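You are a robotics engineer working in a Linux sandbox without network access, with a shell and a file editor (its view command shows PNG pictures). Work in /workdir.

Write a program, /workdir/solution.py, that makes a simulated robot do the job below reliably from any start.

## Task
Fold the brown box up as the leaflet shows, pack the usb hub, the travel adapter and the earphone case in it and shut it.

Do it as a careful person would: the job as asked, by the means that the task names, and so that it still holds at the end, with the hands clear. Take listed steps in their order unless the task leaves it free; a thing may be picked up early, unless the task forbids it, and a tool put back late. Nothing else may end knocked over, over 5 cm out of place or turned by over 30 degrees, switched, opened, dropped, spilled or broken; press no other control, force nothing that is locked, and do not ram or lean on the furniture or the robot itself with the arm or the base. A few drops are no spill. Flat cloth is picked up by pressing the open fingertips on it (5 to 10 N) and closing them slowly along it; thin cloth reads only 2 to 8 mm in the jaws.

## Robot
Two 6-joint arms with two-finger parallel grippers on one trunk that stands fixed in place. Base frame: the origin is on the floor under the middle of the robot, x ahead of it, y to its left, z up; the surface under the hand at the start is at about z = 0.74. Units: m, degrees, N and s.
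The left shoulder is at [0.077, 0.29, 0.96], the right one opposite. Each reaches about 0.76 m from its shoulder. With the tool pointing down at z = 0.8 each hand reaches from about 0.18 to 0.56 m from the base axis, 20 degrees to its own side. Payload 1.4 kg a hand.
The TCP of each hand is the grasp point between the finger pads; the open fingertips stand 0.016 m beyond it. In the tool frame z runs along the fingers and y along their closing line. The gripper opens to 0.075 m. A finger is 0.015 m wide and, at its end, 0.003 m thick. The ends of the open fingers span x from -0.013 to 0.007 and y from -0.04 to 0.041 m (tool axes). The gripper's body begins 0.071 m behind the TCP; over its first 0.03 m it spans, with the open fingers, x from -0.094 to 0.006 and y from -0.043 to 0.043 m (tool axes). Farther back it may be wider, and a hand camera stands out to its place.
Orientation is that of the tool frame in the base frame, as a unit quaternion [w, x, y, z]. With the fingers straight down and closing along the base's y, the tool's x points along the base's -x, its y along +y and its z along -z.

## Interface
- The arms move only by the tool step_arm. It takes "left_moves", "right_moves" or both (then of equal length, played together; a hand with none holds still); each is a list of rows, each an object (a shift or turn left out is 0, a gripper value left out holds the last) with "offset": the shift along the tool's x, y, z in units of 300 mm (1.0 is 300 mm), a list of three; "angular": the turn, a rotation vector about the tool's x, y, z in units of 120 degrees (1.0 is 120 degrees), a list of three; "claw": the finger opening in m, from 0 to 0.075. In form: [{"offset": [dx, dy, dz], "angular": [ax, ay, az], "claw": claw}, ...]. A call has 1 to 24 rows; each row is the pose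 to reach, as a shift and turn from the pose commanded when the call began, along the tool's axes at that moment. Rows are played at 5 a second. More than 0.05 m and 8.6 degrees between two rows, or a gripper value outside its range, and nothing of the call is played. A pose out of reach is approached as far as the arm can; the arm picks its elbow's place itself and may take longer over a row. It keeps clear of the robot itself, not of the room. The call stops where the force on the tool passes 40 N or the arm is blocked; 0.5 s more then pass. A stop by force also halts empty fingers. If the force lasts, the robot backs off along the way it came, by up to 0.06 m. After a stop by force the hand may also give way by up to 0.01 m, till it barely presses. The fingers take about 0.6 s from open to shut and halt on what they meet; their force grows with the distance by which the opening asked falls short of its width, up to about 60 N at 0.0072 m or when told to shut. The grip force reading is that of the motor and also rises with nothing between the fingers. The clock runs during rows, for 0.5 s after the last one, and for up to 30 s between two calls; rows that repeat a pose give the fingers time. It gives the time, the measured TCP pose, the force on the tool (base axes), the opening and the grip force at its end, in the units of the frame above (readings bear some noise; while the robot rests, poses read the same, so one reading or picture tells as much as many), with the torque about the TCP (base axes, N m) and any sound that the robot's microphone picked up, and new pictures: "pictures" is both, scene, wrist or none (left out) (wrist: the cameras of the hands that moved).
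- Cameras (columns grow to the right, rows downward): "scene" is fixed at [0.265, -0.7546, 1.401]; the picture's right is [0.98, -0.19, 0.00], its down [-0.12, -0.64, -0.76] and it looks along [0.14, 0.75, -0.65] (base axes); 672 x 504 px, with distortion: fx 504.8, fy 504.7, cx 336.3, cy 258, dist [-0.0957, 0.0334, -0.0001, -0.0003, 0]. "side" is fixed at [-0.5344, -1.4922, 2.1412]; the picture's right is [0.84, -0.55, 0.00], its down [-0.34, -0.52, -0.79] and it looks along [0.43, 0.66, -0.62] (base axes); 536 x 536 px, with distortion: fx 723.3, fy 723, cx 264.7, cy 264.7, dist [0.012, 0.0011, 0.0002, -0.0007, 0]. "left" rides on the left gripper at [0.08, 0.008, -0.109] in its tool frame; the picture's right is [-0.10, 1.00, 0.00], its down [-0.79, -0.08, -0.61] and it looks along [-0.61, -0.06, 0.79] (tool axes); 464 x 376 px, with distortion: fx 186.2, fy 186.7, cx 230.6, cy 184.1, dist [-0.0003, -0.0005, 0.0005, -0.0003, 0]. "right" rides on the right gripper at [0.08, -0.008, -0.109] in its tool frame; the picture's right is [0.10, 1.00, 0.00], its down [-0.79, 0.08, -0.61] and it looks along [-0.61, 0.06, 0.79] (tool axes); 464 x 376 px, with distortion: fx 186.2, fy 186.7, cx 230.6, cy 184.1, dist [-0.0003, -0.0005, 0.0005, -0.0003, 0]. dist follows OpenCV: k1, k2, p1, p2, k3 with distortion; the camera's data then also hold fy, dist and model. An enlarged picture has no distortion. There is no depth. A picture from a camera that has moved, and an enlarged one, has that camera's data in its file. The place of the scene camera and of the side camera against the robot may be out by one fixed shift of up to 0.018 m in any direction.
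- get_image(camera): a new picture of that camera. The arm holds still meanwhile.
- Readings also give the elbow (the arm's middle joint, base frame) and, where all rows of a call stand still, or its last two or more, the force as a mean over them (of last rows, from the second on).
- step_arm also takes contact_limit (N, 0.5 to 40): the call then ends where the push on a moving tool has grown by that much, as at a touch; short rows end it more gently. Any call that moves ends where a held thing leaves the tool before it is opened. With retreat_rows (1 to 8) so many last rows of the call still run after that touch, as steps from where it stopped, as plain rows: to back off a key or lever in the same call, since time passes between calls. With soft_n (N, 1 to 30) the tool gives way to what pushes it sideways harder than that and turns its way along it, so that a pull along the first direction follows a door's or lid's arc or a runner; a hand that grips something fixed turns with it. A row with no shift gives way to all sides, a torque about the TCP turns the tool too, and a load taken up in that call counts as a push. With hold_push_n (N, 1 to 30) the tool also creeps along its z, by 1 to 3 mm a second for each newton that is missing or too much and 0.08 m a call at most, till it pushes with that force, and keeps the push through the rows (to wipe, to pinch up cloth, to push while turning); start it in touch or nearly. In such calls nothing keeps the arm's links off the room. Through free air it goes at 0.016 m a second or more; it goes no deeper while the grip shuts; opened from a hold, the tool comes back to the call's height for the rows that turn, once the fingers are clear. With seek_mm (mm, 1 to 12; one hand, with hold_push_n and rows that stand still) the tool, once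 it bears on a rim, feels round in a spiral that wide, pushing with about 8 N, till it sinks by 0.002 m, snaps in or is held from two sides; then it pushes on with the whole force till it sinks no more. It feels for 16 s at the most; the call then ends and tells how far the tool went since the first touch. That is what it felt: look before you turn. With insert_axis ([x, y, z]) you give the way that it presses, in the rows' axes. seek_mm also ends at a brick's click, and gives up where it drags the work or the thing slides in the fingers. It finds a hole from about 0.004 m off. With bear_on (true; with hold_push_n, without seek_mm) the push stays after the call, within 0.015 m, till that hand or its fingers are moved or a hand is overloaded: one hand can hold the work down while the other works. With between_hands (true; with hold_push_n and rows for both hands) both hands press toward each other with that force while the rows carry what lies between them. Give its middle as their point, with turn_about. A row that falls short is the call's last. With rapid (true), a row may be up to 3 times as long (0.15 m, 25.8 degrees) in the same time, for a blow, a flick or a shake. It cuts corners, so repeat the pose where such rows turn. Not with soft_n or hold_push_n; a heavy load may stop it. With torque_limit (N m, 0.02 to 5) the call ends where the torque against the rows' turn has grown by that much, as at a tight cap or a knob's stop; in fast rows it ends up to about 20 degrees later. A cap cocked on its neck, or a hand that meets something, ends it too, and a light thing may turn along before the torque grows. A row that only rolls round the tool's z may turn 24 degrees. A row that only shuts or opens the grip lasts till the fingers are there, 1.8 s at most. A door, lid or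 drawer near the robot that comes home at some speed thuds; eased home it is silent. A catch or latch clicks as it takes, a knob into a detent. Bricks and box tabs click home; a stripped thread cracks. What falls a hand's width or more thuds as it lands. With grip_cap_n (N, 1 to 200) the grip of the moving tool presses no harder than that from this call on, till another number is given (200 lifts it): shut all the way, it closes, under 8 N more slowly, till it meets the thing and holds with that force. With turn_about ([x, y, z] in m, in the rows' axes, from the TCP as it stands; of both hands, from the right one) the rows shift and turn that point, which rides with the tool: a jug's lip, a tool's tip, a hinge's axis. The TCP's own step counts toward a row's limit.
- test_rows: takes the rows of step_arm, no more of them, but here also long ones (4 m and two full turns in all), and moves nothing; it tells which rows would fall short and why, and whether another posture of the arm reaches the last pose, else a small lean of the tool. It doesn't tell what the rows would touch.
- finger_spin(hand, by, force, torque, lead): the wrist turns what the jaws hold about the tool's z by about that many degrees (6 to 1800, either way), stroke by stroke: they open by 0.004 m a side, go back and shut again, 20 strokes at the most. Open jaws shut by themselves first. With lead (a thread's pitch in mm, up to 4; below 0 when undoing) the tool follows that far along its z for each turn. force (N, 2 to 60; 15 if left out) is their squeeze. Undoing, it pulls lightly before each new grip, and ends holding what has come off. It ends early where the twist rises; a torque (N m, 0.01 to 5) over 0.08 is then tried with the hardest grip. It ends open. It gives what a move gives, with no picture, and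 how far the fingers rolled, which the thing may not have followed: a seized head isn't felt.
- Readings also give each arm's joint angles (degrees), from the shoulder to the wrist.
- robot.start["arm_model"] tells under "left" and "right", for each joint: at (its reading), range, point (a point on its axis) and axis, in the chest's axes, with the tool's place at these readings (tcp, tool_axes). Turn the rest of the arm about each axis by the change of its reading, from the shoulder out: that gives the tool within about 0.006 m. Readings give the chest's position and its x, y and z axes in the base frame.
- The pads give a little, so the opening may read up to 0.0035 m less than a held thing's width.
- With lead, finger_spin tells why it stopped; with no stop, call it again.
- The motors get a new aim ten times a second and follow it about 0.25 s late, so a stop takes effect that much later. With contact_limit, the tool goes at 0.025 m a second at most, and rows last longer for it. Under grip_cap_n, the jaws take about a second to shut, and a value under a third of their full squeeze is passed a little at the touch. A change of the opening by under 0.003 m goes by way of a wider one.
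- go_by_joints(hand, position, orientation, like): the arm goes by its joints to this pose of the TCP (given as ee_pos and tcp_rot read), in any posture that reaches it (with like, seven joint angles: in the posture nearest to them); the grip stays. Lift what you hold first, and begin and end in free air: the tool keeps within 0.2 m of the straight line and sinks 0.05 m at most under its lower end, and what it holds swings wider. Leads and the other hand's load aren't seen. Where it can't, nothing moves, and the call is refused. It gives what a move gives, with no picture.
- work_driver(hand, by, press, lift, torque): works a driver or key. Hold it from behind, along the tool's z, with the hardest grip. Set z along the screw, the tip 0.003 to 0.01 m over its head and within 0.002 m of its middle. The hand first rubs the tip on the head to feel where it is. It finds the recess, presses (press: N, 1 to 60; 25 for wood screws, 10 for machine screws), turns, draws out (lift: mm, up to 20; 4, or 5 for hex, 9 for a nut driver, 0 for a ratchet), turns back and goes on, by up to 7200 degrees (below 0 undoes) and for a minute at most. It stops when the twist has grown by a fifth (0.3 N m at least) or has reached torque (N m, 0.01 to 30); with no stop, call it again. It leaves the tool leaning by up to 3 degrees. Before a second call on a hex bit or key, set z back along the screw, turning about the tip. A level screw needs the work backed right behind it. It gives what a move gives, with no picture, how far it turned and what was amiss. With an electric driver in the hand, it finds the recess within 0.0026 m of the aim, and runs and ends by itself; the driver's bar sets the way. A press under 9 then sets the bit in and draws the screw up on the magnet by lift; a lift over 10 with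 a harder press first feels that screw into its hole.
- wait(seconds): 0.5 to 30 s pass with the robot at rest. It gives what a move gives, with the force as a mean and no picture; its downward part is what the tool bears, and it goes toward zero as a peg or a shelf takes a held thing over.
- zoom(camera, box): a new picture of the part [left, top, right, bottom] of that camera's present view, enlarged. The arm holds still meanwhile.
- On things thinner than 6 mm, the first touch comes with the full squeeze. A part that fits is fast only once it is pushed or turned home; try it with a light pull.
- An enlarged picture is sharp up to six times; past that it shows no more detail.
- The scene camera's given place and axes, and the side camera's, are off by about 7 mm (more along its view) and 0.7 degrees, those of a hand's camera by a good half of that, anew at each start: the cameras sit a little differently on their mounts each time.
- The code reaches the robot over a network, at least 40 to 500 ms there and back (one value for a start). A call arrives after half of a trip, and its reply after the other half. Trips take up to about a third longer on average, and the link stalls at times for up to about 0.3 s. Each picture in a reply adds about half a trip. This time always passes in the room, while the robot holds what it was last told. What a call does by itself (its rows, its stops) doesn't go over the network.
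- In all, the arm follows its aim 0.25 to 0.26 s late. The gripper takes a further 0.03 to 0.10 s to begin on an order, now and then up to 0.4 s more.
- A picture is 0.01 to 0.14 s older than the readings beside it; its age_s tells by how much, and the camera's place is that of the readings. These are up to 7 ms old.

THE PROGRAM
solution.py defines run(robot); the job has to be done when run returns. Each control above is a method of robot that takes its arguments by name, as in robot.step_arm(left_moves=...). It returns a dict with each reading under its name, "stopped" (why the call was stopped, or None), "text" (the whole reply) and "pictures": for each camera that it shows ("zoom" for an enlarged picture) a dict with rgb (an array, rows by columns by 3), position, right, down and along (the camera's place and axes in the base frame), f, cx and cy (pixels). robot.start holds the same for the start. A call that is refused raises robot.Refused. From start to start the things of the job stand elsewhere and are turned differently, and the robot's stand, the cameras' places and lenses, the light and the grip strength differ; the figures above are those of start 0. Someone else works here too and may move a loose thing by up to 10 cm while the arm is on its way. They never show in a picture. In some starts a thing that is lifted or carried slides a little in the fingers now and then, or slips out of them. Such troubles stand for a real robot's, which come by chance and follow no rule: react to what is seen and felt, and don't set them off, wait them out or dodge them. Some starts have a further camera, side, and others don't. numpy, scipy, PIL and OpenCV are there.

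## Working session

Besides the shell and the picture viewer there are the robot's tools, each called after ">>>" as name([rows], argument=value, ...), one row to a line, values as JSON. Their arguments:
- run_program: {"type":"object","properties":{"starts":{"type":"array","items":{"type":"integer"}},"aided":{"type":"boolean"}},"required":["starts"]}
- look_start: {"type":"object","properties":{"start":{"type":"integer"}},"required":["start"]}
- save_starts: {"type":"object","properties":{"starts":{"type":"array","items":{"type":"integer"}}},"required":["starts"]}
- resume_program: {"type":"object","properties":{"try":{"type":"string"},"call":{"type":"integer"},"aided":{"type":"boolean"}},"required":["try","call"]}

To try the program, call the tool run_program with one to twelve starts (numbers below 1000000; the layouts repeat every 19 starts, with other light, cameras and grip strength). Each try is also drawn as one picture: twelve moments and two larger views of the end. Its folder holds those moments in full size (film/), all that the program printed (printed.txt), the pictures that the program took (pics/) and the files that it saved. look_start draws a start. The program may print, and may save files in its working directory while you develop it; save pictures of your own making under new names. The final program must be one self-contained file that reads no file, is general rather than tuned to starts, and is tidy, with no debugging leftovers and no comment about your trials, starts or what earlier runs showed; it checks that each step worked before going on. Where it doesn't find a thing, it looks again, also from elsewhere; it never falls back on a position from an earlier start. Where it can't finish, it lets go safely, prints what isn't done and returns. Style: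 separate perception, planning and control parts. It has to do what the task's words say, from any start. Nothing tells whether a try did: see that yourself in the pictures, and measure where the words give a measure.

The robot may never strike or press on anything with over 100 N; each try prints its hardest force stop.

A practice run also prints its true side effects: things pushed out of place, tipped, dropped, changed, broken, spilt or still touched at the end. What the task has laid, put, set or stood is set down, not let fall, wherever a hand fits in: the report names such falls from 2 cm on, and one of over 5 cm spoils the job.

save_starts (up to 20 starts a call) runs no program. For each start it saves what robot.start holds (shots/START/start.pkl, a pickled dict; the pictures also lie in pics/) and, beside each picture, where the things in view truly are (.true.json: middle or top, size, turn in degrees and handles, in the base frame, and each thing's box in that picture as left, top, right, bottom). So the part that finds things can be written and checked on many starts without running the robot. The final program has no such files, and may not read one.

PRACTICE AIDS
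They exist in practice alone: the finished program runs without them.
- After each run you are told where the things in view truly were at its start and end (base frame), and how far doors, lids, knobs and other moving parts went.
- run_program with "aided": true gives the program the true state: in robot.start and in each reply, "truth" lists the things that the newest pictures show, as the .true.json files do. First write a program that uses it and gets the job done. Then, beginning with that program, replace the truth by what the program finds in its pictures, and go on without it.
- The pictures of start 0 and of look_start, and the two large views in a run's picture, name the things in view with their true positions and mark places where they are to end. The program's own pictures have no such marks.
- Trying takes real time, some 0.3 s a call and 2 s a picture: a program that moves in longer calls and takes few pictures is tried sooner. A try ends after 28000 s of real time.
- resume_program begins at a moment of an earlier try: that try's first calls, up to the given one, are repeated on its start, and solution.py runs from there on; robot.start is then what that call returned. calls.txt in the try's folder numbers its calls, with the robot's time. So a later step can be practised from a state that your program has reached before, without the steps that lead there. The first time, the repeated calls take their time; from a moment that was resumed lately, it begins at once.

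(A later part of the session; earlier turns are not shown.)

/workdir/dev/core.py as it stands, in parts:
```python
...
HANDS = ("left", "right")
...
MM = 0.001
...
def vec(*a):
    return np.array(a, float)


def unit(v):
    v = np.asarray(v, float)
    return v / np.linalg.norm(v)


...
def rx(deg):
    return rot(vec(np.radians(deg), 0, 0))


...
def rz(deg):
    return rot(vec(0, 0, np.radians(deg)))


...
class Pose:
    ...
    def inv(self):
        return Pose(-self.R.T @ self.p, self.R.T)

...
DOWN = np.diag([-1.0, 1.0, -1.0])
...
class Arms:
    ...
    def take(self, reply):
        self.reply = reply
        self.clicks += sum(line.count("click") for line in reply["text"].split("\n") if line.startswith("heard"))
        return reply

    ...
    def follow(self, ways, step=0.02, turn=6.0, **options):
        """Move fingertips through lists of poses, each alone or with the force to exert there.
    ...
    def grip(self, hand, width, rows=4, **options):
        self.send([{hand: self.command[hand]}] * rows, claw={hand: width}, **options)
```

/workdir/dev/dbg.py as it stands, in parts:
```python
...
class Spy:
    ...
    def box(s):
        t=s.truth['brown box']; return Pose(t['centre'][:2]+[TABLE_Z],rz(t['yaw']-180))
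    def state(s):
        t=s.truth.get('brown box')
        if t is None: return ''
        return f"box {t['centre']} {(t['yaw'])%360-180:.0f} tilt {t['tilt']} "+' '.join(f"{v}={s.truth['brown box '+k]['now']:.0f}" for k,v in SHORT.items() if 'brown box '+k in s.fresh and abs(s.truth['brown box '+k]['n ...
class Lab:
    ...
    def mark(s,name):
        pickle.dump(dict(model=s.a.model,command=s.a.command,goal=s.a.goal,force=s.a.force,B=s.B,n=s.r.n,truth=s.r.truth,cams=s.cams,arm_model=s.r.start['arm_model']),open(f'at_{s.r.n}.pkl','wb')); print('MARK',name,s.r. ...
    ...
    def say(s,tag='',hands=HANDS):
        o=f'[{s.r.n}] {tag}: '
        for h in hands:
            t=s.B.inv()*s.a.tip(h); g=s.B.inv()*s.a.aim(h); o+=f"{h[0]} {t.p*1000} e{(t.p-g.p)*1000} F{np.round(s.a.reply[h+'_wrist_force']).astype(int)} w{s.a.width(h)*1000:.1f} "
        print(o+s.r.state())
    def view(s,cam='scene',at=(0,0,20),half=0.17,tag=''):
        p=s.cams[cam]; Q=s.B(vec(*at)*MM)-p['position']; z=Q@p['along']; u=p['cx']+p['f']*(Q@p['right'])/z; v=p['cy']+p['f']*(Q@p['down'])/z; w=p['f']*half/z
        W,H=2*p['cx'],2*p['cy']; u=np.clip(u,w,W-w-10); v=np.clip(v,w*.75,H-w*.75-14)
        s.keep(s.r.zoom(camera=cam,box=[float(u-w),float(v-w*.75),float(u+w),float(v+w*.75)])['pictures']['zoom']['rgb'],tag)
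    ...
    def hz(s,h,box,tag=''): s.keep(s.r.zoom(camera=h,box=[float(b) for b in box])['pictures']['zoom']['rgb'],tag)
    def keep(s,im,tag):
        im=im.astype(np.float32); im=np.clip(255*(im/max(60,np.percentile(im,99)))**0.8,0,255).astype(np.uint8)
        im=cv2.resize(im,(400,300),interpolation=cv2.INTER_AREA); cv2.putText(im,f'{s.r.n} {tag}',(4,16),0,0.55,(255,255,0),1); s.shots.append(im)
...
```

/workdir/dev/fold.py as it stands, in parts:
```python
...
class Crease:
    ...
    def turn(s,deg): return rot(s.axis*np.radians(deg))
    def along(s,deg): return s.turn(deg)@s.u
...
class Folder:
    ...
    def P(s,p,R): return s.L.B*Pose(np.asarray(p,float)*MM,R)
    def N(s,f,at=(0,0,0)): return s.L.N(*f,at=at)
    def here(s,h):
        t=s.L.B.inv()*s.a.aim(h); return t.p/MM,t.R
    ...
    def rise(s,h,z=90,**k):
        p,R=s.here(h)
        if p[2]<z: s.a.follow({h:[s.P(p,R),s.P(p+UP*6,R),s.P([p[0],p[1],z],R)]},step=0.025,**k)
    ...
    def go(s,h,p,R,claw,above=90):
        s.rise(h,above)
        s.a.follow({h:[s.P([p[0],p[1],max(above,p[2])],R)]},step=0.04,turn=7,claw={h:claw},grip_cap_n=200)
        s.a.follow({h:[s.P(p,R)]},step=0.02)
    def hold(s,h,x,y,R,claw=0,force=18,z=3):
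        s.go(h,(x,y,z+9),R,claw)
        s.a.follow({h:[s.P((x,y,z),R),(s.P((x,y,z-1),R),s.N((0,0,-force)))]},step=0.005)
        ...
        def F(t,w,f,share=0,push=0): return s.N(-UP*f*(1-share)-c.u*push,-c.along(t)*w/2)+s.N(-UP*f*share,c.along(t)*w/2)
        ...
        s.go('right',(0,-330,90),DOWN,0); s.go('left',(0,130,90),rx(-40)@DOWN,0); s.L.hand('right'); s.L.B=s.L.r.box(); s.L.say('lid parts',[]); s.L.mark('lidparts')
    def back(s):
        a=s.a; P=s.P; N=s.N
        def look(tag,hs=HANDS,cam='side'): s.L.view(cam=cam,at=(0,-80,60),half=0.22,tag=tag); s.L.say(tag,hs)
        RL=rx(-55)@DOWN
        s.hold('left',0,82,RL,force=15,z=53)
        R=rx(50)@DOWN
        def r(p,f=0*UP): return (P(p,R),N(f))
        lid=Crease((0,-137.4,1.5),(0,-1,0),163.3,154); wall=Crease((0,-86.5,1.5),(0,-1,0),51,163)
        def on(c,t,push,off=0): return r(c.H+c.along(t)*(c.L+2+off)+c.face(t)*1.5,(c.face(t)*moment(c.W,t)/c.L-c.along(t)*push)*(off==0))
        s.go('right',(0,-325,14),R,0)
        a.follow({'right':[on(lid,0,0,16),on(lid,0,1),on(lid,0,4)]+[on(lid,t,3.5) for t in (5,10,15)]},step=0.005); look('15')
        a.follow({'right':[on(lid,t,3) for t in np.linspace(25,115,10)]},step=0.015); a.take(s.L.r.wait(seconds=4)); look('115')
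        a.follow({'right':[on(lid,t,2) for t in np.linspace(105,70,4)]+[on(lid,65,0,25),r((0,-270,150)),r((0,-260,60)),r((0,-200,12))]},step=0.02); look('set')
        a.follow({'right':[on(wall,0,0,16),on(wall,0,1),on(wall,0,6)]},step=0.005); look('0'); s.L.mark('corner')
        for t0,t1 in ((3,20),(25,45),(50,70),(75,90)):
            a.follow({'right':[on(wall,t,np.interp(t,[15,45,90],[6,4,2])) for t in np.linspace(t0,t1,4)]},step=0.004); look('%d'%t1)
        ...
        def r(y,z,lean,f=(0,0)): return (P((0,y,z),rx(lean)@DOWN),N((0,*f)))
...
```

>>> resume_program(try="068_start0", call=480, aided=true)

```text
start 0: the program ran to its end; ended at 1231 s after 72 calls; force stops 1, the hardest at 40 N; side effects: kit box roll is still touched; kit box lid is still touched; picture: runs/069_start0/film.png
truly, at the start (base frame, m): brown box middle [0.357, -0.037, 0.741], turned 174.0 degrees; usb hub middle [0.577, 0.141, 0.749], turned -31.0 degrees; brown box inside top [0.357, -0.039, 0.743], turned 174.0 degrees; travel adapter middle [0.551, -0.027, 0.754], turned 99.0 degrees; earphone case middle [0.551, -0.166, 0.752], turned 84.0 degrees; brown box right front ear middle [0.262, 0.085, 0.741], turned to -0.0 degrees (shut 90.0, open 0.0); brown box back wall middle [0.346, -0.149, 0.741], turned to -0.0 degrees (shut 90.0, open 0.0); brown box inner wall middle [0.374, 0.131, 0.741], turned to -0.0 degrees (shut 90.0, open 0.0); brown box wall top middle [0.371, 0.103, 0.741], turned to -0.0 degrees (shut 90.0, open 0.0); brown box right back ear middle [0.239, -0.138, 0.741], turned to 0.0 degrees (shut 90.0, open 0.0); brown box front wall middle [0.368, 0.074, 0.741], turned to -0.0 degrees (shut 90.0, open 0.0); brown box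 lid middle [0.335, -0.256, 0.741], turned to 0.0 degrees (shut 90.0, open 0.0); brown box right lid wing middle [0.238, -0.249, 0.741], turned to 0.0 degrees (shut 90.0, open 0.0); brown box right side middle [0.25, -0.027, 0.741], turned to -0.0 degrees (shut 90.0, open 0.0); brown box left back ear middle [0.452, -0.159, 0.741], turned to 0.0 degrees (shut 90.0, open 0.0); brown box left lid wing middle [0.431, -0.269, 0.741], turned to 0.0 degrees (shut 90.0, open 0.0)
truly, at the end (base frame, m): brown box middle [0.403, 0.062, 0.741], turned 177.0 degrees; usb hub middle [0.577, 0.141, 0.749], turned -31.0 degrees; brown box inside top [0.403, 0.06, 0.743], turned 177.0 degrees; travel adapter middle [0.551, -0.027, 0.754], turned 99.0 degrees; earphone case middle [0.554, -0.165, 0.752], turned 88.0 degrees; brown box wall top middle [0.408, 0.144, 0.793], turned to 77.0 degrees (shut 90.0, open 0.0); brown box front wall middle [0.408, 0.148, 0.767], turned to 90.6 degrees (shut 90.0, open 0.0); brown box inner wall middle [0.407, 0.141, 0.769], turned to 102.0 degrees (shut 90.0, open 0.0); brown box back wall middle [0.397, -0.05, 0.747], turned to 11.7 degrees (shut 90.0, open 0.0); brown box lid middle [0.396, -0.055, 0.831], turned to 92.5 degrees (shut 90.0, open 0.0); brown box right front ear middle [0.355, 0.147, 0.768], turned to 90.3 degrees (shut 90.0, open 0.0); brown box right back ear middle [0.345, -0.017, 0.768], turned to 93.5 degrees (shut 90.0, open 0.0); brown box left back ear middle [0.452, -0.023, 0.768], turned to 92.1 degrees (shut 90.0, open 0.0); brown box right lid wing middle [0.319, -0.03, 0.829], turned to 86.1 degrees (shut 90.0, open 0.0); brown box left lid wing middle [0.473, -0.039, 0.829], turned to 93.7 degrees (shut 90.0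, open 0.0); brown box right side middle [0.321, 0.066, 0.767], turned to 88.7 degrees (shut 90.0, open 0.0)
truly, parts that move: brown box right front ear turns from 90 (shut) to 0 (open) degrees: -0 at the start, -0 to 90.3 on the way, 90.3 at the end; brown box back wall turns from 90 (shut) to 0 (open) degrees: -0 at the start, -0.2 to 11.7 on the way, 11.7 at the end; brown box inner wall turns from 90 (shut) to 0 (open) degrees: -0 at the start, -0 to 102 on the way, 102 at the end; brown box wall top turns from 90 (shut) to 0 (open) degrees: -0 at the start, -0 to 77.6 on the way, 77 at the end; brown box right back ear turns from 90 (shut) to 0 (open) degrees: 0 at the start, 0 to 144.2 on the way, 93.5 at the end; brown box front wall turns from 90 (shut) to 0 (open) degrees: -0 at the start, -0 to 90.6 on the way, 90.6 at the end; brown box lid turns from 90 (shut) to 0 (open) degrees: 0 at the start, -0.1 to 112.1 on the way, 92.5 at the end; brown box right lid wing turns from 90 (shut) to 0 (open) degrees: 0 at the start, 0 to 146 on the way, 86.1 at the end
28 r34 b2,1 | 144:150 r36 b1,1 | 
[492] 150: r [ -24.6 -259.2   25.1] e[7.2 0.8 0.3] F[-5  2  2] w44.9 box [0.396, 0.053, 0.742] -5 tilt 0 Rw=146 Lw=23 flap=29
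[495] wing: box [0.396, 0.053, 0.742] -5 tilt 0 Rw=86 Lw=23 flap=29
90:81 r27 b0,0 | 97:90 r27 b1,1 | 106:110 r26 b1,1 | 126:131 r31 b-0,2 | 147:153 r32 b-1,2 | 
[506] 150: r [  22.3 -259.    19.9] e[-8.3  1.  -3.5] F[ 4 -1  1] w44.7 box [0.396, 0.052, 0.742] -5 tilt 0 Rw=86 Lw=160 flap=29
[509] wing: box [0.396, 0.052, 0.742] -5 tilt 0 Rw=86 Lw=94 flap=29
MARK wings 509
90:105 r26 b0,0 | 121:134 r32 b-1,-0 | 150:157 r34 b-2,-2 | 165:169 r32 b-2,-3 | 
[520] 165: r [   0.9 -248.2   14.6] e[ 0.9  2.9 -1.4] F[-2  0  2] w44.5 box [0.396, 0.052, 0.742] -5 tilt 0 Rw=86 Lw=94 flap=161
[523] flap: box [0.396, 0.052, 0.742] -5 tilt 0 Rw=86 Lw=94 flap=95
[530] lid parts: box [0.396, 0.052, 0.742] -5 tilt 0 Rbe=93 Rw=86 Lw=94 flap=95
MARK lidparts 530
[537] 15: l [-0.4 82.9 52.6] e[-0.4  0.9  0.6] F[ 0  2 17] w0.0 r [  -3.9 -293.5   44.9] e[-3.9  3.2 -0.9] F[ 0 -2 -2] w0.0 box [0.396, 0.052, 0.742] -5 tilt 0 Rbe=93 Lbe=91 lid=6 Rw=86 Lw=94 flap=95
[540] 115: l [ 2.2 90.6 52.5] e[2.2 8.6 0.5] F[ 1  4 18] w0.0 r [ -0.8 -65.1 150.2] e[-0.8  1.1 -0.5] F[-1 -1  3] w0.0 box [0.402, 0.06, 0.741] -4 tilt 0 Rbe=144 Lbe=137 lid=112 Rw=98 Lw=101 flap=97
[542] set: l [ 2.2 90.4 52.5] e[2.2 8.4 0.5] F[ 0  3 20] w0.0 r [  -4.3 -201.    10.9] e[-4.3 -0.9 -1.1] F[0 0 2] w0.0 box [0.402, 0.06, 0.741] -4 tilt 0 Rbe=94 lid=57 Rw=86 Lw=94 flap=96
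[544] 0: l [ 2.2 90.3 52.5] e[2.2 8.3 0.5] F[ 0  4 18] w0.0 r [   3.9 -133.5    6.6] e[3.9 6.  3.6] F[-2 -3  1] w0.0 box [0.402, 0.06, 0.741] -4 tilt 0 Rbe=94 Lbe=92 lid=64 Rw=86 Lw=94
MARK corner 544
[546] 20: l [ 2.2 90.3 52.5] e[2.2 8.3 0.5] F[ 0  4 19] w0.0 r [  -0.2 -132.8   16.9] e[-0.2  3.  -4.2] F[ 2 -1 -2] w0.0 box [0.401, 0.059, 0.742] -4 tilt 0 Rbe=94 Lbe=92 bw=6 lid=65 Rw=86 Lw=94
[548] 45: l [ 2.2 90.3 52.5] e[2.2 8.3 0.5] F[ 0  5 18] w0.0 r [  -4.8 -126.5   28.8] e[ -4.8  -3.6 -11.2] F[-2 -3 -2] w0.0 box [0.401, 0.059, 0.742] -4 tilt 0 Rbe=94 Lbe=92 bw=11 lid=87 Rw=86 Lw=94
[550] 70: l [ 2.2 90.4 52.4] e[2.2 8.4 0.4] F[ 0  3 18] w0.0 r [  -4.  -122.5   30.3] e[ -4.  -19.3 -21.5] F[ -2 -10   0] w0.0 box [0.402, 0.059, 0.741] -4 tilt 0 Rbe=94 Lbe=92 bw=12 lid=93 Rw=86 Lw=94
[552] 90: l [ 2.8 92.2 52.6] e[ 2.8 10.2  0.6] F[ 0  7 19] w0.0 r [  -2.3 -119.    30.8] e[ -2.3 -34.  -23.7] F[ -5 -17   6] w0.0 box [0.403, 0.062, 0.741] -3 tilt 0 Rbe=94 Lbe=92 bw=12 lid=92 Rw=86 Lw=94
```

View /workdir/pics/last.png

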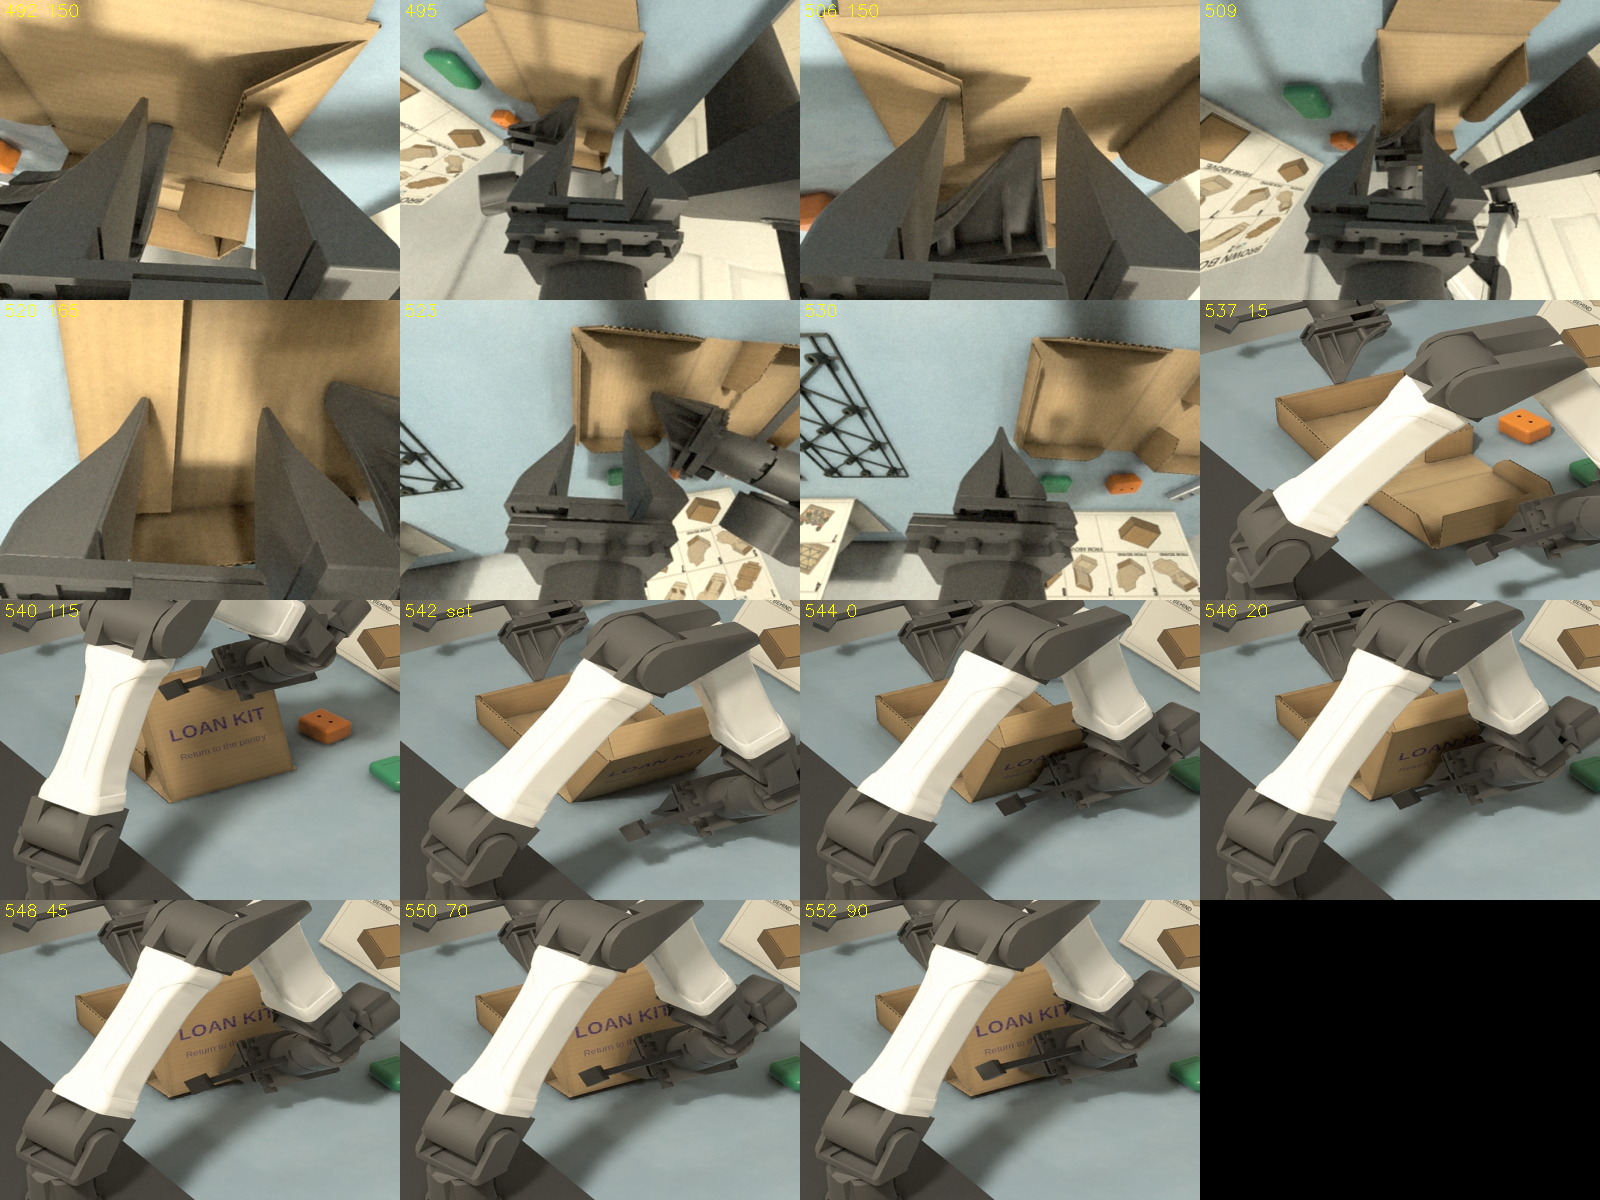

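```bash
cd /workdir/dev; python - <<'E'
import json
d=json.load(open('/workdir/shots/0/pics/000_scene.true.json'))
for t in d['things']: print({k:v for k,v in t.items() if k not in ('box',)})
E
cat > exp.py <<'E'
from fold import *
@guarded
def run(robot,keep):
    L=Lab(robot,resume='/workdir/runs/069_start0/at_530.pkl'); keep.append(L); a=L.a; F=Folder(L); L.B=L.r.box(); L.r.quiet=('Rfe','Lfe','fw','top','in','Rs','Ls')
    F.hold('left',0,10,rx(-25)@rz(-90)@DOWN,force=15)
    wall=Crease((0,-86.5,1.5),(0,-1,0),51,163)
    g=vec(0,-299,28); R=rx(8)@DOWN
    F.go('right',g,R,0.03); a.grip('right',0,rows=6,grip_cap_n=15)
    def at(t,pull): return (F.P(wall.H+wall.turn(t)@(g-wall.H),wall.turn(t*.6)@R),F.N(wall.along(t)*pull))
    t0=0
    for t in (10,20,30,40,50):
        a.follow({'right':[at(u,2) for u in np.linspace(t0,t,3)]},step=0.01); t0=t
        L.hz('left',[90,60,370,270],'%d'%t); L.say('%d'%t); L.view(cam='side',at=(0,-120,50),half=0.2)
E
```

```text
{'name': 'brown box', 'centre': [0.357, -0.037, 0.741], 'size': [0.163, 0.173, 0.003], 'yaw': 174.0, 'tilt': 0, 'foot_top_z': [0.74, 0.743]}
{'name': 'usb hub', 'centre': [0.577, 0.141, 0.749], 'size': [0.095, 0.032, 0.018], 'yaw': -31.0, 'tilt': 0, 'foot_top_z': [0.74, 0.758]}
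{'name': 'brown box inside', 'top': [0.357, -0.039, 0.743], 'size': [0.136, 0.136], 'yaw': 174.0}
{'name': 'travel adapter', 'centre': [0.551, -0.027, 0.754], 'size': [0.052, 0.04, 0.028], 'yaw': 99.0, 'tilt': 0, 'foot_top_z': [0.74, 0.768]}
{'name': 'earphone case', 'centre': [0.551, -0.166, 0.752], 'size': [0.062, 0.044, 0.024], 'yaw': 84.0, 'tilt': 0, 'foot_top_z': [0.74, 0.764]}
{'name': 'brown box right front ear', 'centre': [0.262, 0.085, 0.741], 'handles': [[0.268, 0.107, 0.741]], 'moves': 'turns', 'axis': [0.99, -0.1, 0.0], 'pivot': [0.258, 0.056, 0.741], 'now': -0.0, 'shut_open': [90.0, 0.0]}
{'name': 'brown box back wall', 'centre': [0.346, -0.149, 0.741], 'moves': 'turns', 'axis': [-0.99, 0.1, 0.0], 'pivot': [0.348, -0.124, 0.741], 'now': -0.0, 'shut_open': [90.0, 0.0]}
{'name': 'brown box inner wall', 'centre': [0.374, 0.131, 0.741], 'handles': [[0.376, 0.148, 0.741]], 'moves': 'turns', 'axis': [0.99, -0.1, 0.0], 'pivot': [0.372, 0.106, 0.741], 'now': -0.0, 'shut_open': [90.0, 0.0]}
{'name': 'brown box wall top', 'centre': [0.371, 0.103, 0.741], 'moves': 'turns', 'axis': [0.99, -0.1, 0.0], 'pivot': [0.371, 0.1, 0.741], 'now': -0.0, 'shut_open': [90.0, 0.0]}
{'name': 'brown box right back ear', 'centre': [0.239, -0.138, 0.741], 'handles': [[0.241, -0.16, 0.741]], 'moves': 'turns', 'axis': [-0.99, 0.1, 0.0], 'pivot': [0.241, -0.109, 0.741], 'now': 0.0, 'shut_open': [90.0, 0.0]}
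{'name': 'brown box front wall', 'centre': [0.368, 0.074, 0.741], 'moves': 'turns', 'axis': [0.99, -0.1, 0.0], 'pivot': [0.366, 0.049, 0.741], 'now': -0.0, 'shut_open': [90.0, 0.0]}
{'name': 'brown box lid', 'centre': [0.335, -0.256, 0.741], 'moves': 'turns', 'axis': [-0.99, 0.1, 0.0], 'pivot': [0.343, -0.174, 0.741], 'now': 0.0, 'shut_open': [90.0, 0.0]}
{'name': 'brown box right lid wing', 'centre': [0.238, -0.249, 0.741], 'handles': [[0.222, -0.259, 0.741]], 'moves': 'turns', 'axis': [0.1, 0.99, 0.0], 'pivot': [0.258, -0.248, 0.741], 'now': 0.0, 'shut_open': [90.0, 0.0]}
{'name': 'brown box right side', 'centre': [0.25, -0.027, 0.741], 'moves': 'turns', 'axis': [0.1, 0.99, 0.0], 'pivot': [0.276, -0.029, 0.741], 'now': -0.0, 'shut_open': [90.0, 0.0]}
{'name': 'brown box left back ear', 'centre': [0.452, -0.159, 0.741], 'handles': [[0.44, -0.18, 0.741]], 'moves': 'turns', 'axis': [-0.99, 0.1, 0.0], 'pivot': [0.456, -0.131, 0.741], 'now': 0.0, 'shut_open': [90.0, 0.0]}
{'name': 'brown box left lid wing', 'centre': [0.431, -0.269, 0.741], 'handles': [[0.445, -0.282, 0.741]], 'moves': 'turns', 'axis': [-0.1, -0.99, 0.0], 'pivot': [0.412, -0.263, 0.741], 'now': 0.0, 'shut_open': [90.0, 0.0]}
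```

>>> resume_program(try="069_start0", call=530, aided=true)

```text
start 0: the program ran to its end; ended at 1210 s after 18 calls; force stops 0; side effects: kit box is still touched; kit box flap is still touched; picture: runs/070_start0/film.png
truly, at the start (base frame, m): brown box middle [0.357, -0.037, 0.741], turned 174.0 degrees; usb hub middle [0.577, 0.141, 0.749], turned -31.0 degrees; brown box inside top [0.357, -0.039, 0.743], turned 174.0 degrees; travel adapter middle [0.551, -0.027, 0.754], turned 99.0 degrees; earphone case middle [0.551, -0.166, 0.752], turned 84.0 degrees; brown box right front ear middle [0.262, 0.085, 0.741], turned to -0.0 degrees (shut 90.0, open 0.0); brown box back wall middle [0.346, -0.149, 0.741], turned to -0.0 degrees (shut 90.0, open 0.0); brown box inner wall middle [0.374, 0.131, 0.741], turned to -0.0 degrees (shut 90.0, open 0.0); brown box wall top middle [0.371, 0.103, 0.741], turned to -0.0 degrees (shut 90.0, open 0.0); brown box right back ear middle [0.239, -0.138, 0.741], turned to 0.0 degrees (shut 90.0, open 0.0); brown box front wall middle [0.368, 0.074, 0.741], turned to -0.0 degrees (shut 90.0, open 0.0); brown box lid middle [0.335, -0.256, 0.741], turned to 0.0 degrees (shut 90.0, open 0.0); brown box right lid wing middle [0.238, -0.249, 0.741], turned to 0.0 degrees (shut 90.0, open 0.0); brown box right side middle [0.25, -0.027, 0.741], turned to -0.0 degrees (shut 90.0, open 0.0); brown box left back ear middle [0.452, -0.159, 0.741], turned to 0.0 degrees (shut 90.0, open 0.0); brown box left lid wing middle [0.431, -0.269, 0.741], turned to 0.0 degrees (shut 90.0, open 0.0)
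truly, at the end (base frame, m): brown box middle [0.396, 0.051, 0.741], turned 175.0 degrees; usb hub middle [0.577, 0.141, 0.749], turned -31.0 degrees; brown box inside top [0.396, 0.05, 0.743], turned 175.0 degrees; travel adapter middle [0.551, -0.027, 0.754], turned 99.0 degrees; earphone case middle [0.554, -0.165, 0.752], turned 88.0 degrees; brown box lid flap middle [0.374, -0.19, 0.9], turned to 64.7 degrees (shut 90.0, open 0.0); brown box inner wall middle [0.403, 0.131, 0.769], turned to 102.0 degrees (shut 90.0, open 0.0); brown box front wall middle [0.404, 0.138, 0.767], turned to 89.6 degrees (shut 90.0, open 0.0); brown box wall top middle [0.404, 0.135, 0.793], turned to 77.0 degrees (shut 90.0, open 0.0); brown box right side middle [0.315, 0.059, 0.767], turned to 89.5 degrees (shut 90.0, open 0.0); brown box right front ear middle [0.351, 0.139, 0.767], turned to 89.6 degrees (shut 90.0, open 0.0); brown box left side middle [0.478, 0.044, 0.767], turned to 88.6 degrees (shut 90.0, open 0.0); brown box lid middle [0.379, -0.137, 0.824], turned to 11.8 degrees (shut 90.0, open 0.0); brown box right back ear middle [0.335, -0.025, 0.767], turned to 92.7 degrees (shut 90.0, open 0.0); brown box left back ear middle [0.442, -0.036, 0.768], turned to 91.4 degrees (shut 90.0, open 0.0); brown box left lid wing middle [0.455, -0.133, 0.841], turned to 93.7 degrees (shut 90.0, open 0.0)
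truly, parts that move: brown box right front ear turns from 90 (shut) to 0 (open) degrees: -0 at the start, -0 to 89.6 on the way, 89.6 at the end; brown box back wall turns from 90 (shut) to 0 (open) degrees: -0 at the start, -0.1 to 0.1 on the way, 0.1 at the end; brown box inner wall turns from 90 (shut) to 0 (open) degrees: -0 at the start, -0 to 102 on the way, 102 at the end; brown box wall top turns from 90 (shut) to 0 (open) degrees: -0 at the start, -0 to 77.3 on the way, 77 at the end; brown box right back ear turns from 90 (shut) to 0 (open) degrees: 0 at the start, 0 to 92.8 on the way, 92.7 at the end; brown box front wall turns from 90 (shut) to 0 (open) degrees: -0 at the start, -0 to 89.6 on the way, 89.6 at the end; brown box lid turns from 90 (shut) to 0 (open) degrees: 0 at the start, -0.2 to 11.8 on the way, 11.8 at the end; brown box right lid wing turns from 90 (shut) to 0 (open) degrees: 0 at the start, 0 to 146 on the way, 86.1 at the end
[538] 10: l [-1.5 10.5  2.8] e[-1.5  0.5  0.8] F[ 0  1 22] w0.0 r [  -3.6 -296.3   62.5] e[-3.6 -5.1 -2. ] F[-1  1 -2] w2.7 box [0.396, 0.052, 0.741] -5 tilt 0 Rbe=93 Lbe=91 lid=5 Lw=94 flap=78
[541] 20: l [-1.5 10.4  2.8] e[-1.5  0.3  0.8] F[ 0  2 21] w0.0 r [  -3.2 -284.    96.6] e[-3.2 -6.9 -2.5] F[ 0  0 -2] w2.7 box [0.396, 0.052, 0.741] -5 tilt 0 Rbe=93 Lbe=91 lid=9 Lw=94 flap=74
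[544] 30: l [-1.5 10.4  2.8] e[-1.5  0.3  0.8] F[ 0  3 23] w0.0 r [  -2.6 -264.6  131. ] e[-2.6 -7.4  0.3] F[-1 -1 -1] w2.7 box [0.396, 0.051, 0.741] -5 tilt 0 Rbe=93 Lbe=91 lid=12 Lw=94 flap=69
[547] 40: l [-1.4 10.2  2.8] e[-1.4  0.2  0.8] F[ 1  3 22] w0.0 r [  -1.9 -240.3  161.1] e[-2.  -8.1  2.7] F[-2 -2 -2] w2.7 box [0.396, 0.051, 0.741] -5 tilt 0 Rbe=93 Lbe=91 lid=12 Lw=94 flap=65
Traceback (most recent call last):
  File "/workdir/dev/dbg.py", line 68, in run
    try: f(robot,box)
         ~^^^^^^^^^^^
  File "/workdir/dev/exp.py", line 12, in run
    a.follow({'right':[at(u,2) for u in np.linspace(t0,t,3)]},step=0.01); t0=t
    ~~~~~~~~^^^^^^^^^^^^^^^^^^^^^^^^^^^^^^^^^^^^^^^^^^^^^^^^^^^^^^^^^^^^
  File "/workdir/dev/core.py", line 325, in follow
    raise Trouble("a pose is out of the %s arm's reach (%d, %s, %s)" % (h, i, miss, np.degrees(q)))
core.Trouble: a pose is out of the right arm's reach (2, 0.022651041456691876, [ 30.   39.   64.   85.1 105.7  34.6])
```

```bash
cd /workdir/dev; python - <<'E'
s=open('fold.py').read()
s=s[:s.index("    def back(s):")]+'''    def onlid(s,wall,lid,along,depth,x=0):
        """A point of the lid, or that deep under it, at these angles of back wall and lid."""
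        w,t=np.radians([wall,wall+lid])
        return vec(x,-86.5-51*np.cos(w)-along*np.cos(t)+depth*np.sin(t),1.5+51*np.sin(w)+along*np.sin(t)+depth*np.cos(t))
    def look(s,tag,hs=HANDS,cam='side'): s.L.view(cam=cam,at=(0,-60,60),half=0.22,tag=tag); s.L.say(tag,hs)
    def back(s,wing=86):
        a=s.a; P=s.P; N=s.N
        s.hold('left',25,15,rx(-28)@rz(-90)@DOWN,force=16)
        R=rx(20)@rz(90)@DOWN; x=-77.2-30*np.cos(np.radians(wing))
        def at(w,l,pull=0):
            p=s.onlid(w,l,130,30,x); return (P(p,R),N(unit(p-vec(x,-86.5,0))*pull))
        s.go('right',s.onlid(0,0,130,30,x),R,0.026); a.grip('right',0,rows=6,grip_cap_n=12)
        for ws in ((10,20,30),(45,60),(70,80)):
            a.follow({'right':[at(w,w*.25,2.5) for w in ws]},step=0.015); s.look('%d'%ws[-1])
        a.take(s.L.r.wait(seconds=5))
        a.follow({'right':[at(w,w*.2,1) for w in (65,48)]},step=0.015)
        a.grip('right',0.03,grip_cap_n=200); p,R=s.here('right'); a.follow({'right':[P(p-R[:,2]*50,R)]}); s.look('free')
        s.rise('left'); s.L.mark('back')
    def shut(s):
        a=s.a; P=s.P; N=s.N; look=s.look
        RL=rx(-55)@DOWN
        s.hold('left',0,84,RL,force=18,z=53)
        R=rx(42)@DOWN; y=R[:,1]
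        def r(Y,z,w,f=(0,0)): return (P(vec(0,Y,z)+y*w/2,R),N((0,*f),y*w/2))
        def l(f): return (P((0,84,52),RL),N((0,-f,-18)))
        p,R0=s.here('right')
        a.follow({'right':[P((p[0],-300,p[2]),R0),r(-330,120,75),r(-300,30,75)]},step=0.03,claw={'right':0.075}); look('behind')
        for Y,f in ((-190,(1.5,0)),(-150,(3,0)),(-125,(4,-1.5)),(-105,(3,-2)),(-93,(3,-2))):
            a.follow({'right':[r(Y,28,75,f)],'left':[l(f[0])]},step=0.008); look('%d'%Y)
        s.L.mark('22')
        for z,w in ((23,70),(20,64),(19,58),(18,54)):
            a.follow({'right':[r(-92,z,w,(3,-3))]},step=0.004,claw={'right':w*MM},rest=3); look('%d'%w)
        R2=rx(-35)@DOWN
        a.follow({'left':[P((0,84,53),RL),P((0,90,65),RL),P((0,90,95),R2),P((0,55,90),R2),P((0,55,55),R2),(P((0,55,54),R2),N((0,-3,-10)))],'right':[r(-90,18,54,(0,-3))]},step=0.008,rest=5)
        a.follow({'right':[r(-89,18,54,(5,-3))]},rest=10); look('pressed'); s.L.mark('pressed')
        a.take(s.L.r.wait(seconds=10))
        a.follow({'right':[r(-95,25,60),r(-140,90,75)]},claw={'right':0.075}); look('right off',[]); s.rise('left',120); look('free',[])
        a.take(s.L.r.wait(seconds=30)); look('30 s',[]); look('30 s',[],'scene')
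'''
open('fold.py','w').write(s)
s=open('dbg.py').read()
s=s.replace('''        return f"box {t['centre']}''','''        x=''
        if 'brown box lid' in s.fresh and 'brown box back wall' not in s.fresh:
            l=s.truth['brown box lid']; p=s.box().inv()(l['centre'])*1000; w=np.radians(np.arange(-5,100)); u=w+np.radians(l['now'])
            x=' bw~%d '%(np.argmin(np.hypot(-86.5-51*np.cos(w)-82*np.cos(u)-p[1],1.5+51*np.sin(w)+82*np.sin(u)-p[2]))-5)
        return x+f"box {t['centre']}''')
open('dbg.py','w').write(s)
E
cat > exp.py <<'E'
from fold import *
@guarded
def run(robot,keep):
    L=Lab(robot,resume='/workdir/runs/069_start0/at_530.pkl'); keep.append(L); a=L.a; F=Folder(L); L.B=L.r.box(); L.r.quiet=('Rfe','Lfe','fw','top','in','Rs','Ls')
    F.back(); L.B=L.r.box(); F.shut()
E
```

```text
(no output)
```

>>> resume_program(try="069_start0", call=530, aided=true)

```text
start 0: the program ran to its end; ended at 1258 s after 38 calls; force stops 1, the hardest at 46 N; side effects: kit box front is still touched; kit box roll is still touched; kit box lid is still touched; kit box flap is still touched; picture: runs/071_start0/film.png
truly, at the start (base frame, m): brown box middle [0.357, -0.037, 0.741], turned 174.0 degrees; usb hub middle [0.577, 0.141, 0.749], turned -31.0 degrees; brown box inside top [0.357, -0.039, 0.743], turned 174.0 degrees; travel adapter middle [0.551, -0.027, 0.754], turned 99.0 degrees; earphone case middle [0.551, -0.166, 0.752], turned 84.0 degrees; brown box right front ear middle [0.262, 0.085, 0.741], turned to -0.0 degrees (shut 90.0, open 0.0); brown box back wall middle [0.346, -0.149, 0.741], turned to -0.0 degrees (shut 90.0, open 0.0); brown box inner wall middle [0.374, 0.131, 0.741], turned to -0.0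 degrees (shut 90.0, open 0.0); brown box wall top middle [0.371, 0.103, 0.741], turned to -0.0 degrees (shut 90.0, open 0.0); brown box right back ear middle [0.239, -0.138, 0.741], turned to 0.0 degrees (shut 90.0, open 0.0); brown box front wall middle [0.368, 0.074, 0.741], turned to -0.0 degrees (shut 90.0, open 0.0); brown box lid middle [0.335, -0.256, 0.741], turned to 0.0 degrees (shut 90.0, open 0.0); brown box right lid wing middle [0.238, -0.249, 0.741], turned to 0.0 degrees (shut 90.0, open 0.0); brown box right side middle [0.25, -0.027, 0.741], turned to -0.0 degrees (shut 90.0, open 0.0); brown box left back ear middle [0.452, -0.159, 0.741], turned to 0.0 degrees (shut 90.0, open 0.0); brown box left lid wing middle [0.431, -0.269, 0.741], turned to 0.0 degrees (shut 90.0, open 0.0)
truly, at the end (base frame, m): brown box middle [0.414, 0.079, 0.741], turned 179.0 degrees; usb hub middle [0.577, 0.141, 0.749], turned -31.0 degrees; brown box inside top [0.414, 0.077, 0.743], turned 179.0 degrees; travel adapter middle [0.551, -0.027, 0.754], turned 99.0 degrees; earphone case middle [0.554, -0.165, 0.752], turned 88.0 degrees; brown box wall top middle [0.415, 0.162, 0.793], turned to 76.8 degrees (shut 90.0, open 0.0); brown box lid middle [0.411, -0.087, 0.812], turned to -77.0 degrees (shut 90.0, open 0.0); brown box front wall middle [0.415, 0.165, 0.767], turned to 90.4 degrees (shut 90.0, open 0.0); brown box inner wall middle [0.415, 0.158, 0.769], turned to 102.2 degrees (shut 90.0, open 0.0); brown box lid flap middle [0.41, -0.148, 0.842], turned to 132.4 degrees (shut 90.0, open 0.0); brown box left front ear middle [0.468, 0.161, 0.768], turned to 90.7 degrees (shut 90.0, open 0.0); brown box right front ear middle [0.363, 0.163, 0.767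], turned to 90.0 degrees (shut 90.0, open 0.0); brown box left lid wing middle [0.487, -0.087, 0.832], turned to 92.9 degrees (shut 90.0, open 0.0); brown box right lid wing middle [0.332, -0.084, 0.832], turned to 86.1 degrees (shut 90.0, open 0.0); brown box back wall middle [0.412, -0.007, 0.767], turned to 90.5 degrees (shut 90.0, open 0.0); brown box left back ear middle [0.466, -0.004, 0.768], turned to 92.4 degrees (shut 90.0, open 0.0)
truly, parts that move: brown box right front ear turns from 90 (shut) to 0 (open) degrees: -0 at the start, -0 to 90.8 on the way, 90 at the end; brown box back wall turns from 90 (shut) to 0 (open) degrees: -0 at the start, -0 to 92.2 on the way, 90.5 at the end; brown box inner wall turns from 90 (shut) to 0 (open) degrees: -0 at the start, -0 to 102.2 on the way, 102.2 at the end; brown box wall top turns from 90 (shut) to 0 (open) degrees: -0 at the start, -0 to 77.1 on the way, 76.8 at the end; brown box right back ear turns from 90 (shut) to 0 (open) degrees: 0 at the start, 0 to 116.7 on the way, 93.6 at the end; brown box front wall turns from 90 (shut) to 0 (open) degrees: -0 at the start, -0 to 90.6 on the way, 90.4 at the end; brown box lid turns from 90 (shut) to 0 (open) degrees: 0 at the start, -80.1 to 3.5 on the way, -77 at the end; brown box right lid wing turns from 90 (shut) to 0 (open) degrees: 0 at the start, 0 to 90 on the way, 86.1 at the end
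 0.7] F[ 1  1 22] w0.0 r [-75.  -48.9 175.9] e[ 4.2 -5.7  1.4] F[-1 -4 -2] w2.7 box [0.396, 0.05, 0.741] -5 tilt 0 Lbe=91 bw=87 lid=4 Rw=89 flap=100
[547] free: l [24.5 14.   2.7] e[-0.5 -1.   0.7] F[ 0  0 22] w0.0 r [ -79.8 -182.3  213.4] e[-0.5 -0.2  1.2] F[0 1 0] w29.6 box [0.396, 0.05, 0.741] -5 tilt 0 Rbe=93 Lbe=91 bw=36 Rw=86 flap=96
MARK back 548
[555] behind: l [ 4.4 85.7 50.3] e[ 4.4  1.7 -1.7] F[-3  2 20] w0.0 r [  -1.6 -273.2   54.9] e[-1.6 -1.1 -0.2] F[ 0 -1  0] w74.5 box [0.397, 0.05, 0.741] -5 tilt 0 bw=20 lid=-3 Rw=86 Lw=94 flap=101
[557] -190: l [ 4.9 87.2 50.6] e[ 4.9  3.2 -1.4] F[-2  7 19] w0.0 r [   1.6 -196.9   42.8] e[  1.6 -34.7 -10.2] F[ -4 -17   8] w75.0 box [0.398, 0.052, 0.741] -5 tilt 0 bw=26 lid=-3 Rw=86 Lw=93 flap=123
[559] -150: l [ 7.3 97.7 50.6] e[ 7.3 13.7 -1.4] F[-2 12 22] w0.0 r [  18.3 -145.6   50.9] e[ 18.3 -23.4  -2.2] F[ -4 -14   6] w75.0 box [0.405, 0.064, 0.741] -3 tilt 0 Lbe=102 bw=91 lid=-77 Rw=86 Lw=93 flap=130
[561] -125: l [ 7.5 97.8 50.7] e[ 7.5 13.8 -1.3] F[-1 15 23] w0.0 r [  26.4 -145.3   42.2] e[ 26.4 -48.1 -10.9] F[ -6 -24  10] w75.2 box [0.407, 0.064, 0.741] -2 tilt 0 Rbe=117 Lbe=118 bw=92 lid=-80 Rw=86 Lw=93 flap=134
[563] -105: l [  9.3 104.   50.6] e[ 9.3 20.  -1.4] F[-2 16 23] w0.0 r [  30.  -137.7   41.6] e[ 30.  -60.6 -11.5] F[ -5 -31  13] w75.2 box [0.41, 0.07, 0.741] -1 tilt 0 Lbe=130 bw=92 lid=-80 Rw=86 Lw=93 flap=135
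[565] -93: l [ 11.2 108.7  50.7] e[11.2 24.7 -1.3] F[-1 19 25] w0.0 r [  32.2 -131.6   42. ] e[ 32.2 -66.5 -11.1] F[ -6 -34  14] w75.2 box [0.412, 0.075, 0.741] -1 tilt 0 Lbe=142 bw=92 lid=-80 Rw=86 Lw=93 flap=135
MARK 22 565
  MSG 566 stopped in row 2 (right hand): the force on the tool passed its limit at 46 N (the readings are from after the stop); the commanded pose is now the measured one
  ~~~~~~~~~^^^^^^^^^^^^^^^^^^^^^^^^^^^^^^^^^^^^^^^^^^^^^^^^^^^^^^^^^
  File "/workdir/dev/core.py", line 303, in play
    self.send([{h: c[min(i, len(c) - 1)] for h, c in todo.items()}
    ~~~~~~~~~^^^^^^^^^^^^^^^^^^^^^^^^^^^^^^^^^^^^^^^^^^^^^^^^^^^^^
               for i in range(max(map(len, todo.values())) + rest)], **options)
               ^^^^^^^^^^^^^^^^^^^^^^^^^^^^^^^^^^^^^^^^^^^^^^^^^^^^^^^^^^^^^^^^
  File "/workdir/dev/core.py", line 295, in send
    raise Trouble(reply["stopped"] or "a pose is out of reach")
core.Trouble: stopped in row 2 (right hand): the force on the tool passed its limit at 46 N (the readings are from after the stop); the commanded pose is now the measured one
```

```bash
cd /workdir; head -5 runs/071_start0/printed.txt | cut -c1-250
```

```text
[538] 30: l [24.5 14.4  2.7] e[-0.5 -0.6  0.7] F[ 0  0 21] w0.0 r [ -75.8 -216.3  126.2] e[ 3.5 -0.8 -3.7] F[ 1  3 -6] w2.7  bw~33 box [0.397, 0.05, 0.741] -5 tilt 0 Rbe=93 Lbe=91 lid=3 Rw=88 flap=95
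[540] 60: l [24.5 14.4  2.7] e[-0.5 -0.6  0.7] F[ 0  2 23] w0.0 r [ -74.3 -124.3  173.6] e[ 5.  -7.7 -5.4] F[ 0 -2 -4] w2.7 box [0.396, 0.05, 0.741] -5 tilt 0 Lbe=91 bw=64 lid=4 Rw=89 flap=95
[542] 80: l [24.5 14.3  2.7] e[-0.5 -0.7  0.7] F[ 1  1 22] w0.0 r [-75.  -48.9 175.9] e[ 4.2 -5.7  1.4] F[-1 -4 -2] w2.7 box [0.396, 0.05, 0.741] -5 tilt 0 Lbe=91 bw=87 lid=4 Rw=89 flap=100
[547] free: l [24.5 14.   2.7] e[-0.5 -1.   0.7] F[ 0  0 22] w0.0 r [ -79.8 -182.3  213.4] e[-0.5 -0.2  1.2] F[0 1 0] w29.6 box [0.396, 0.05, 0.741] -5 tilt 0 Rbe=93 Lbe=91 bw=36 Rw=86 flap=96
MARK back 548
```

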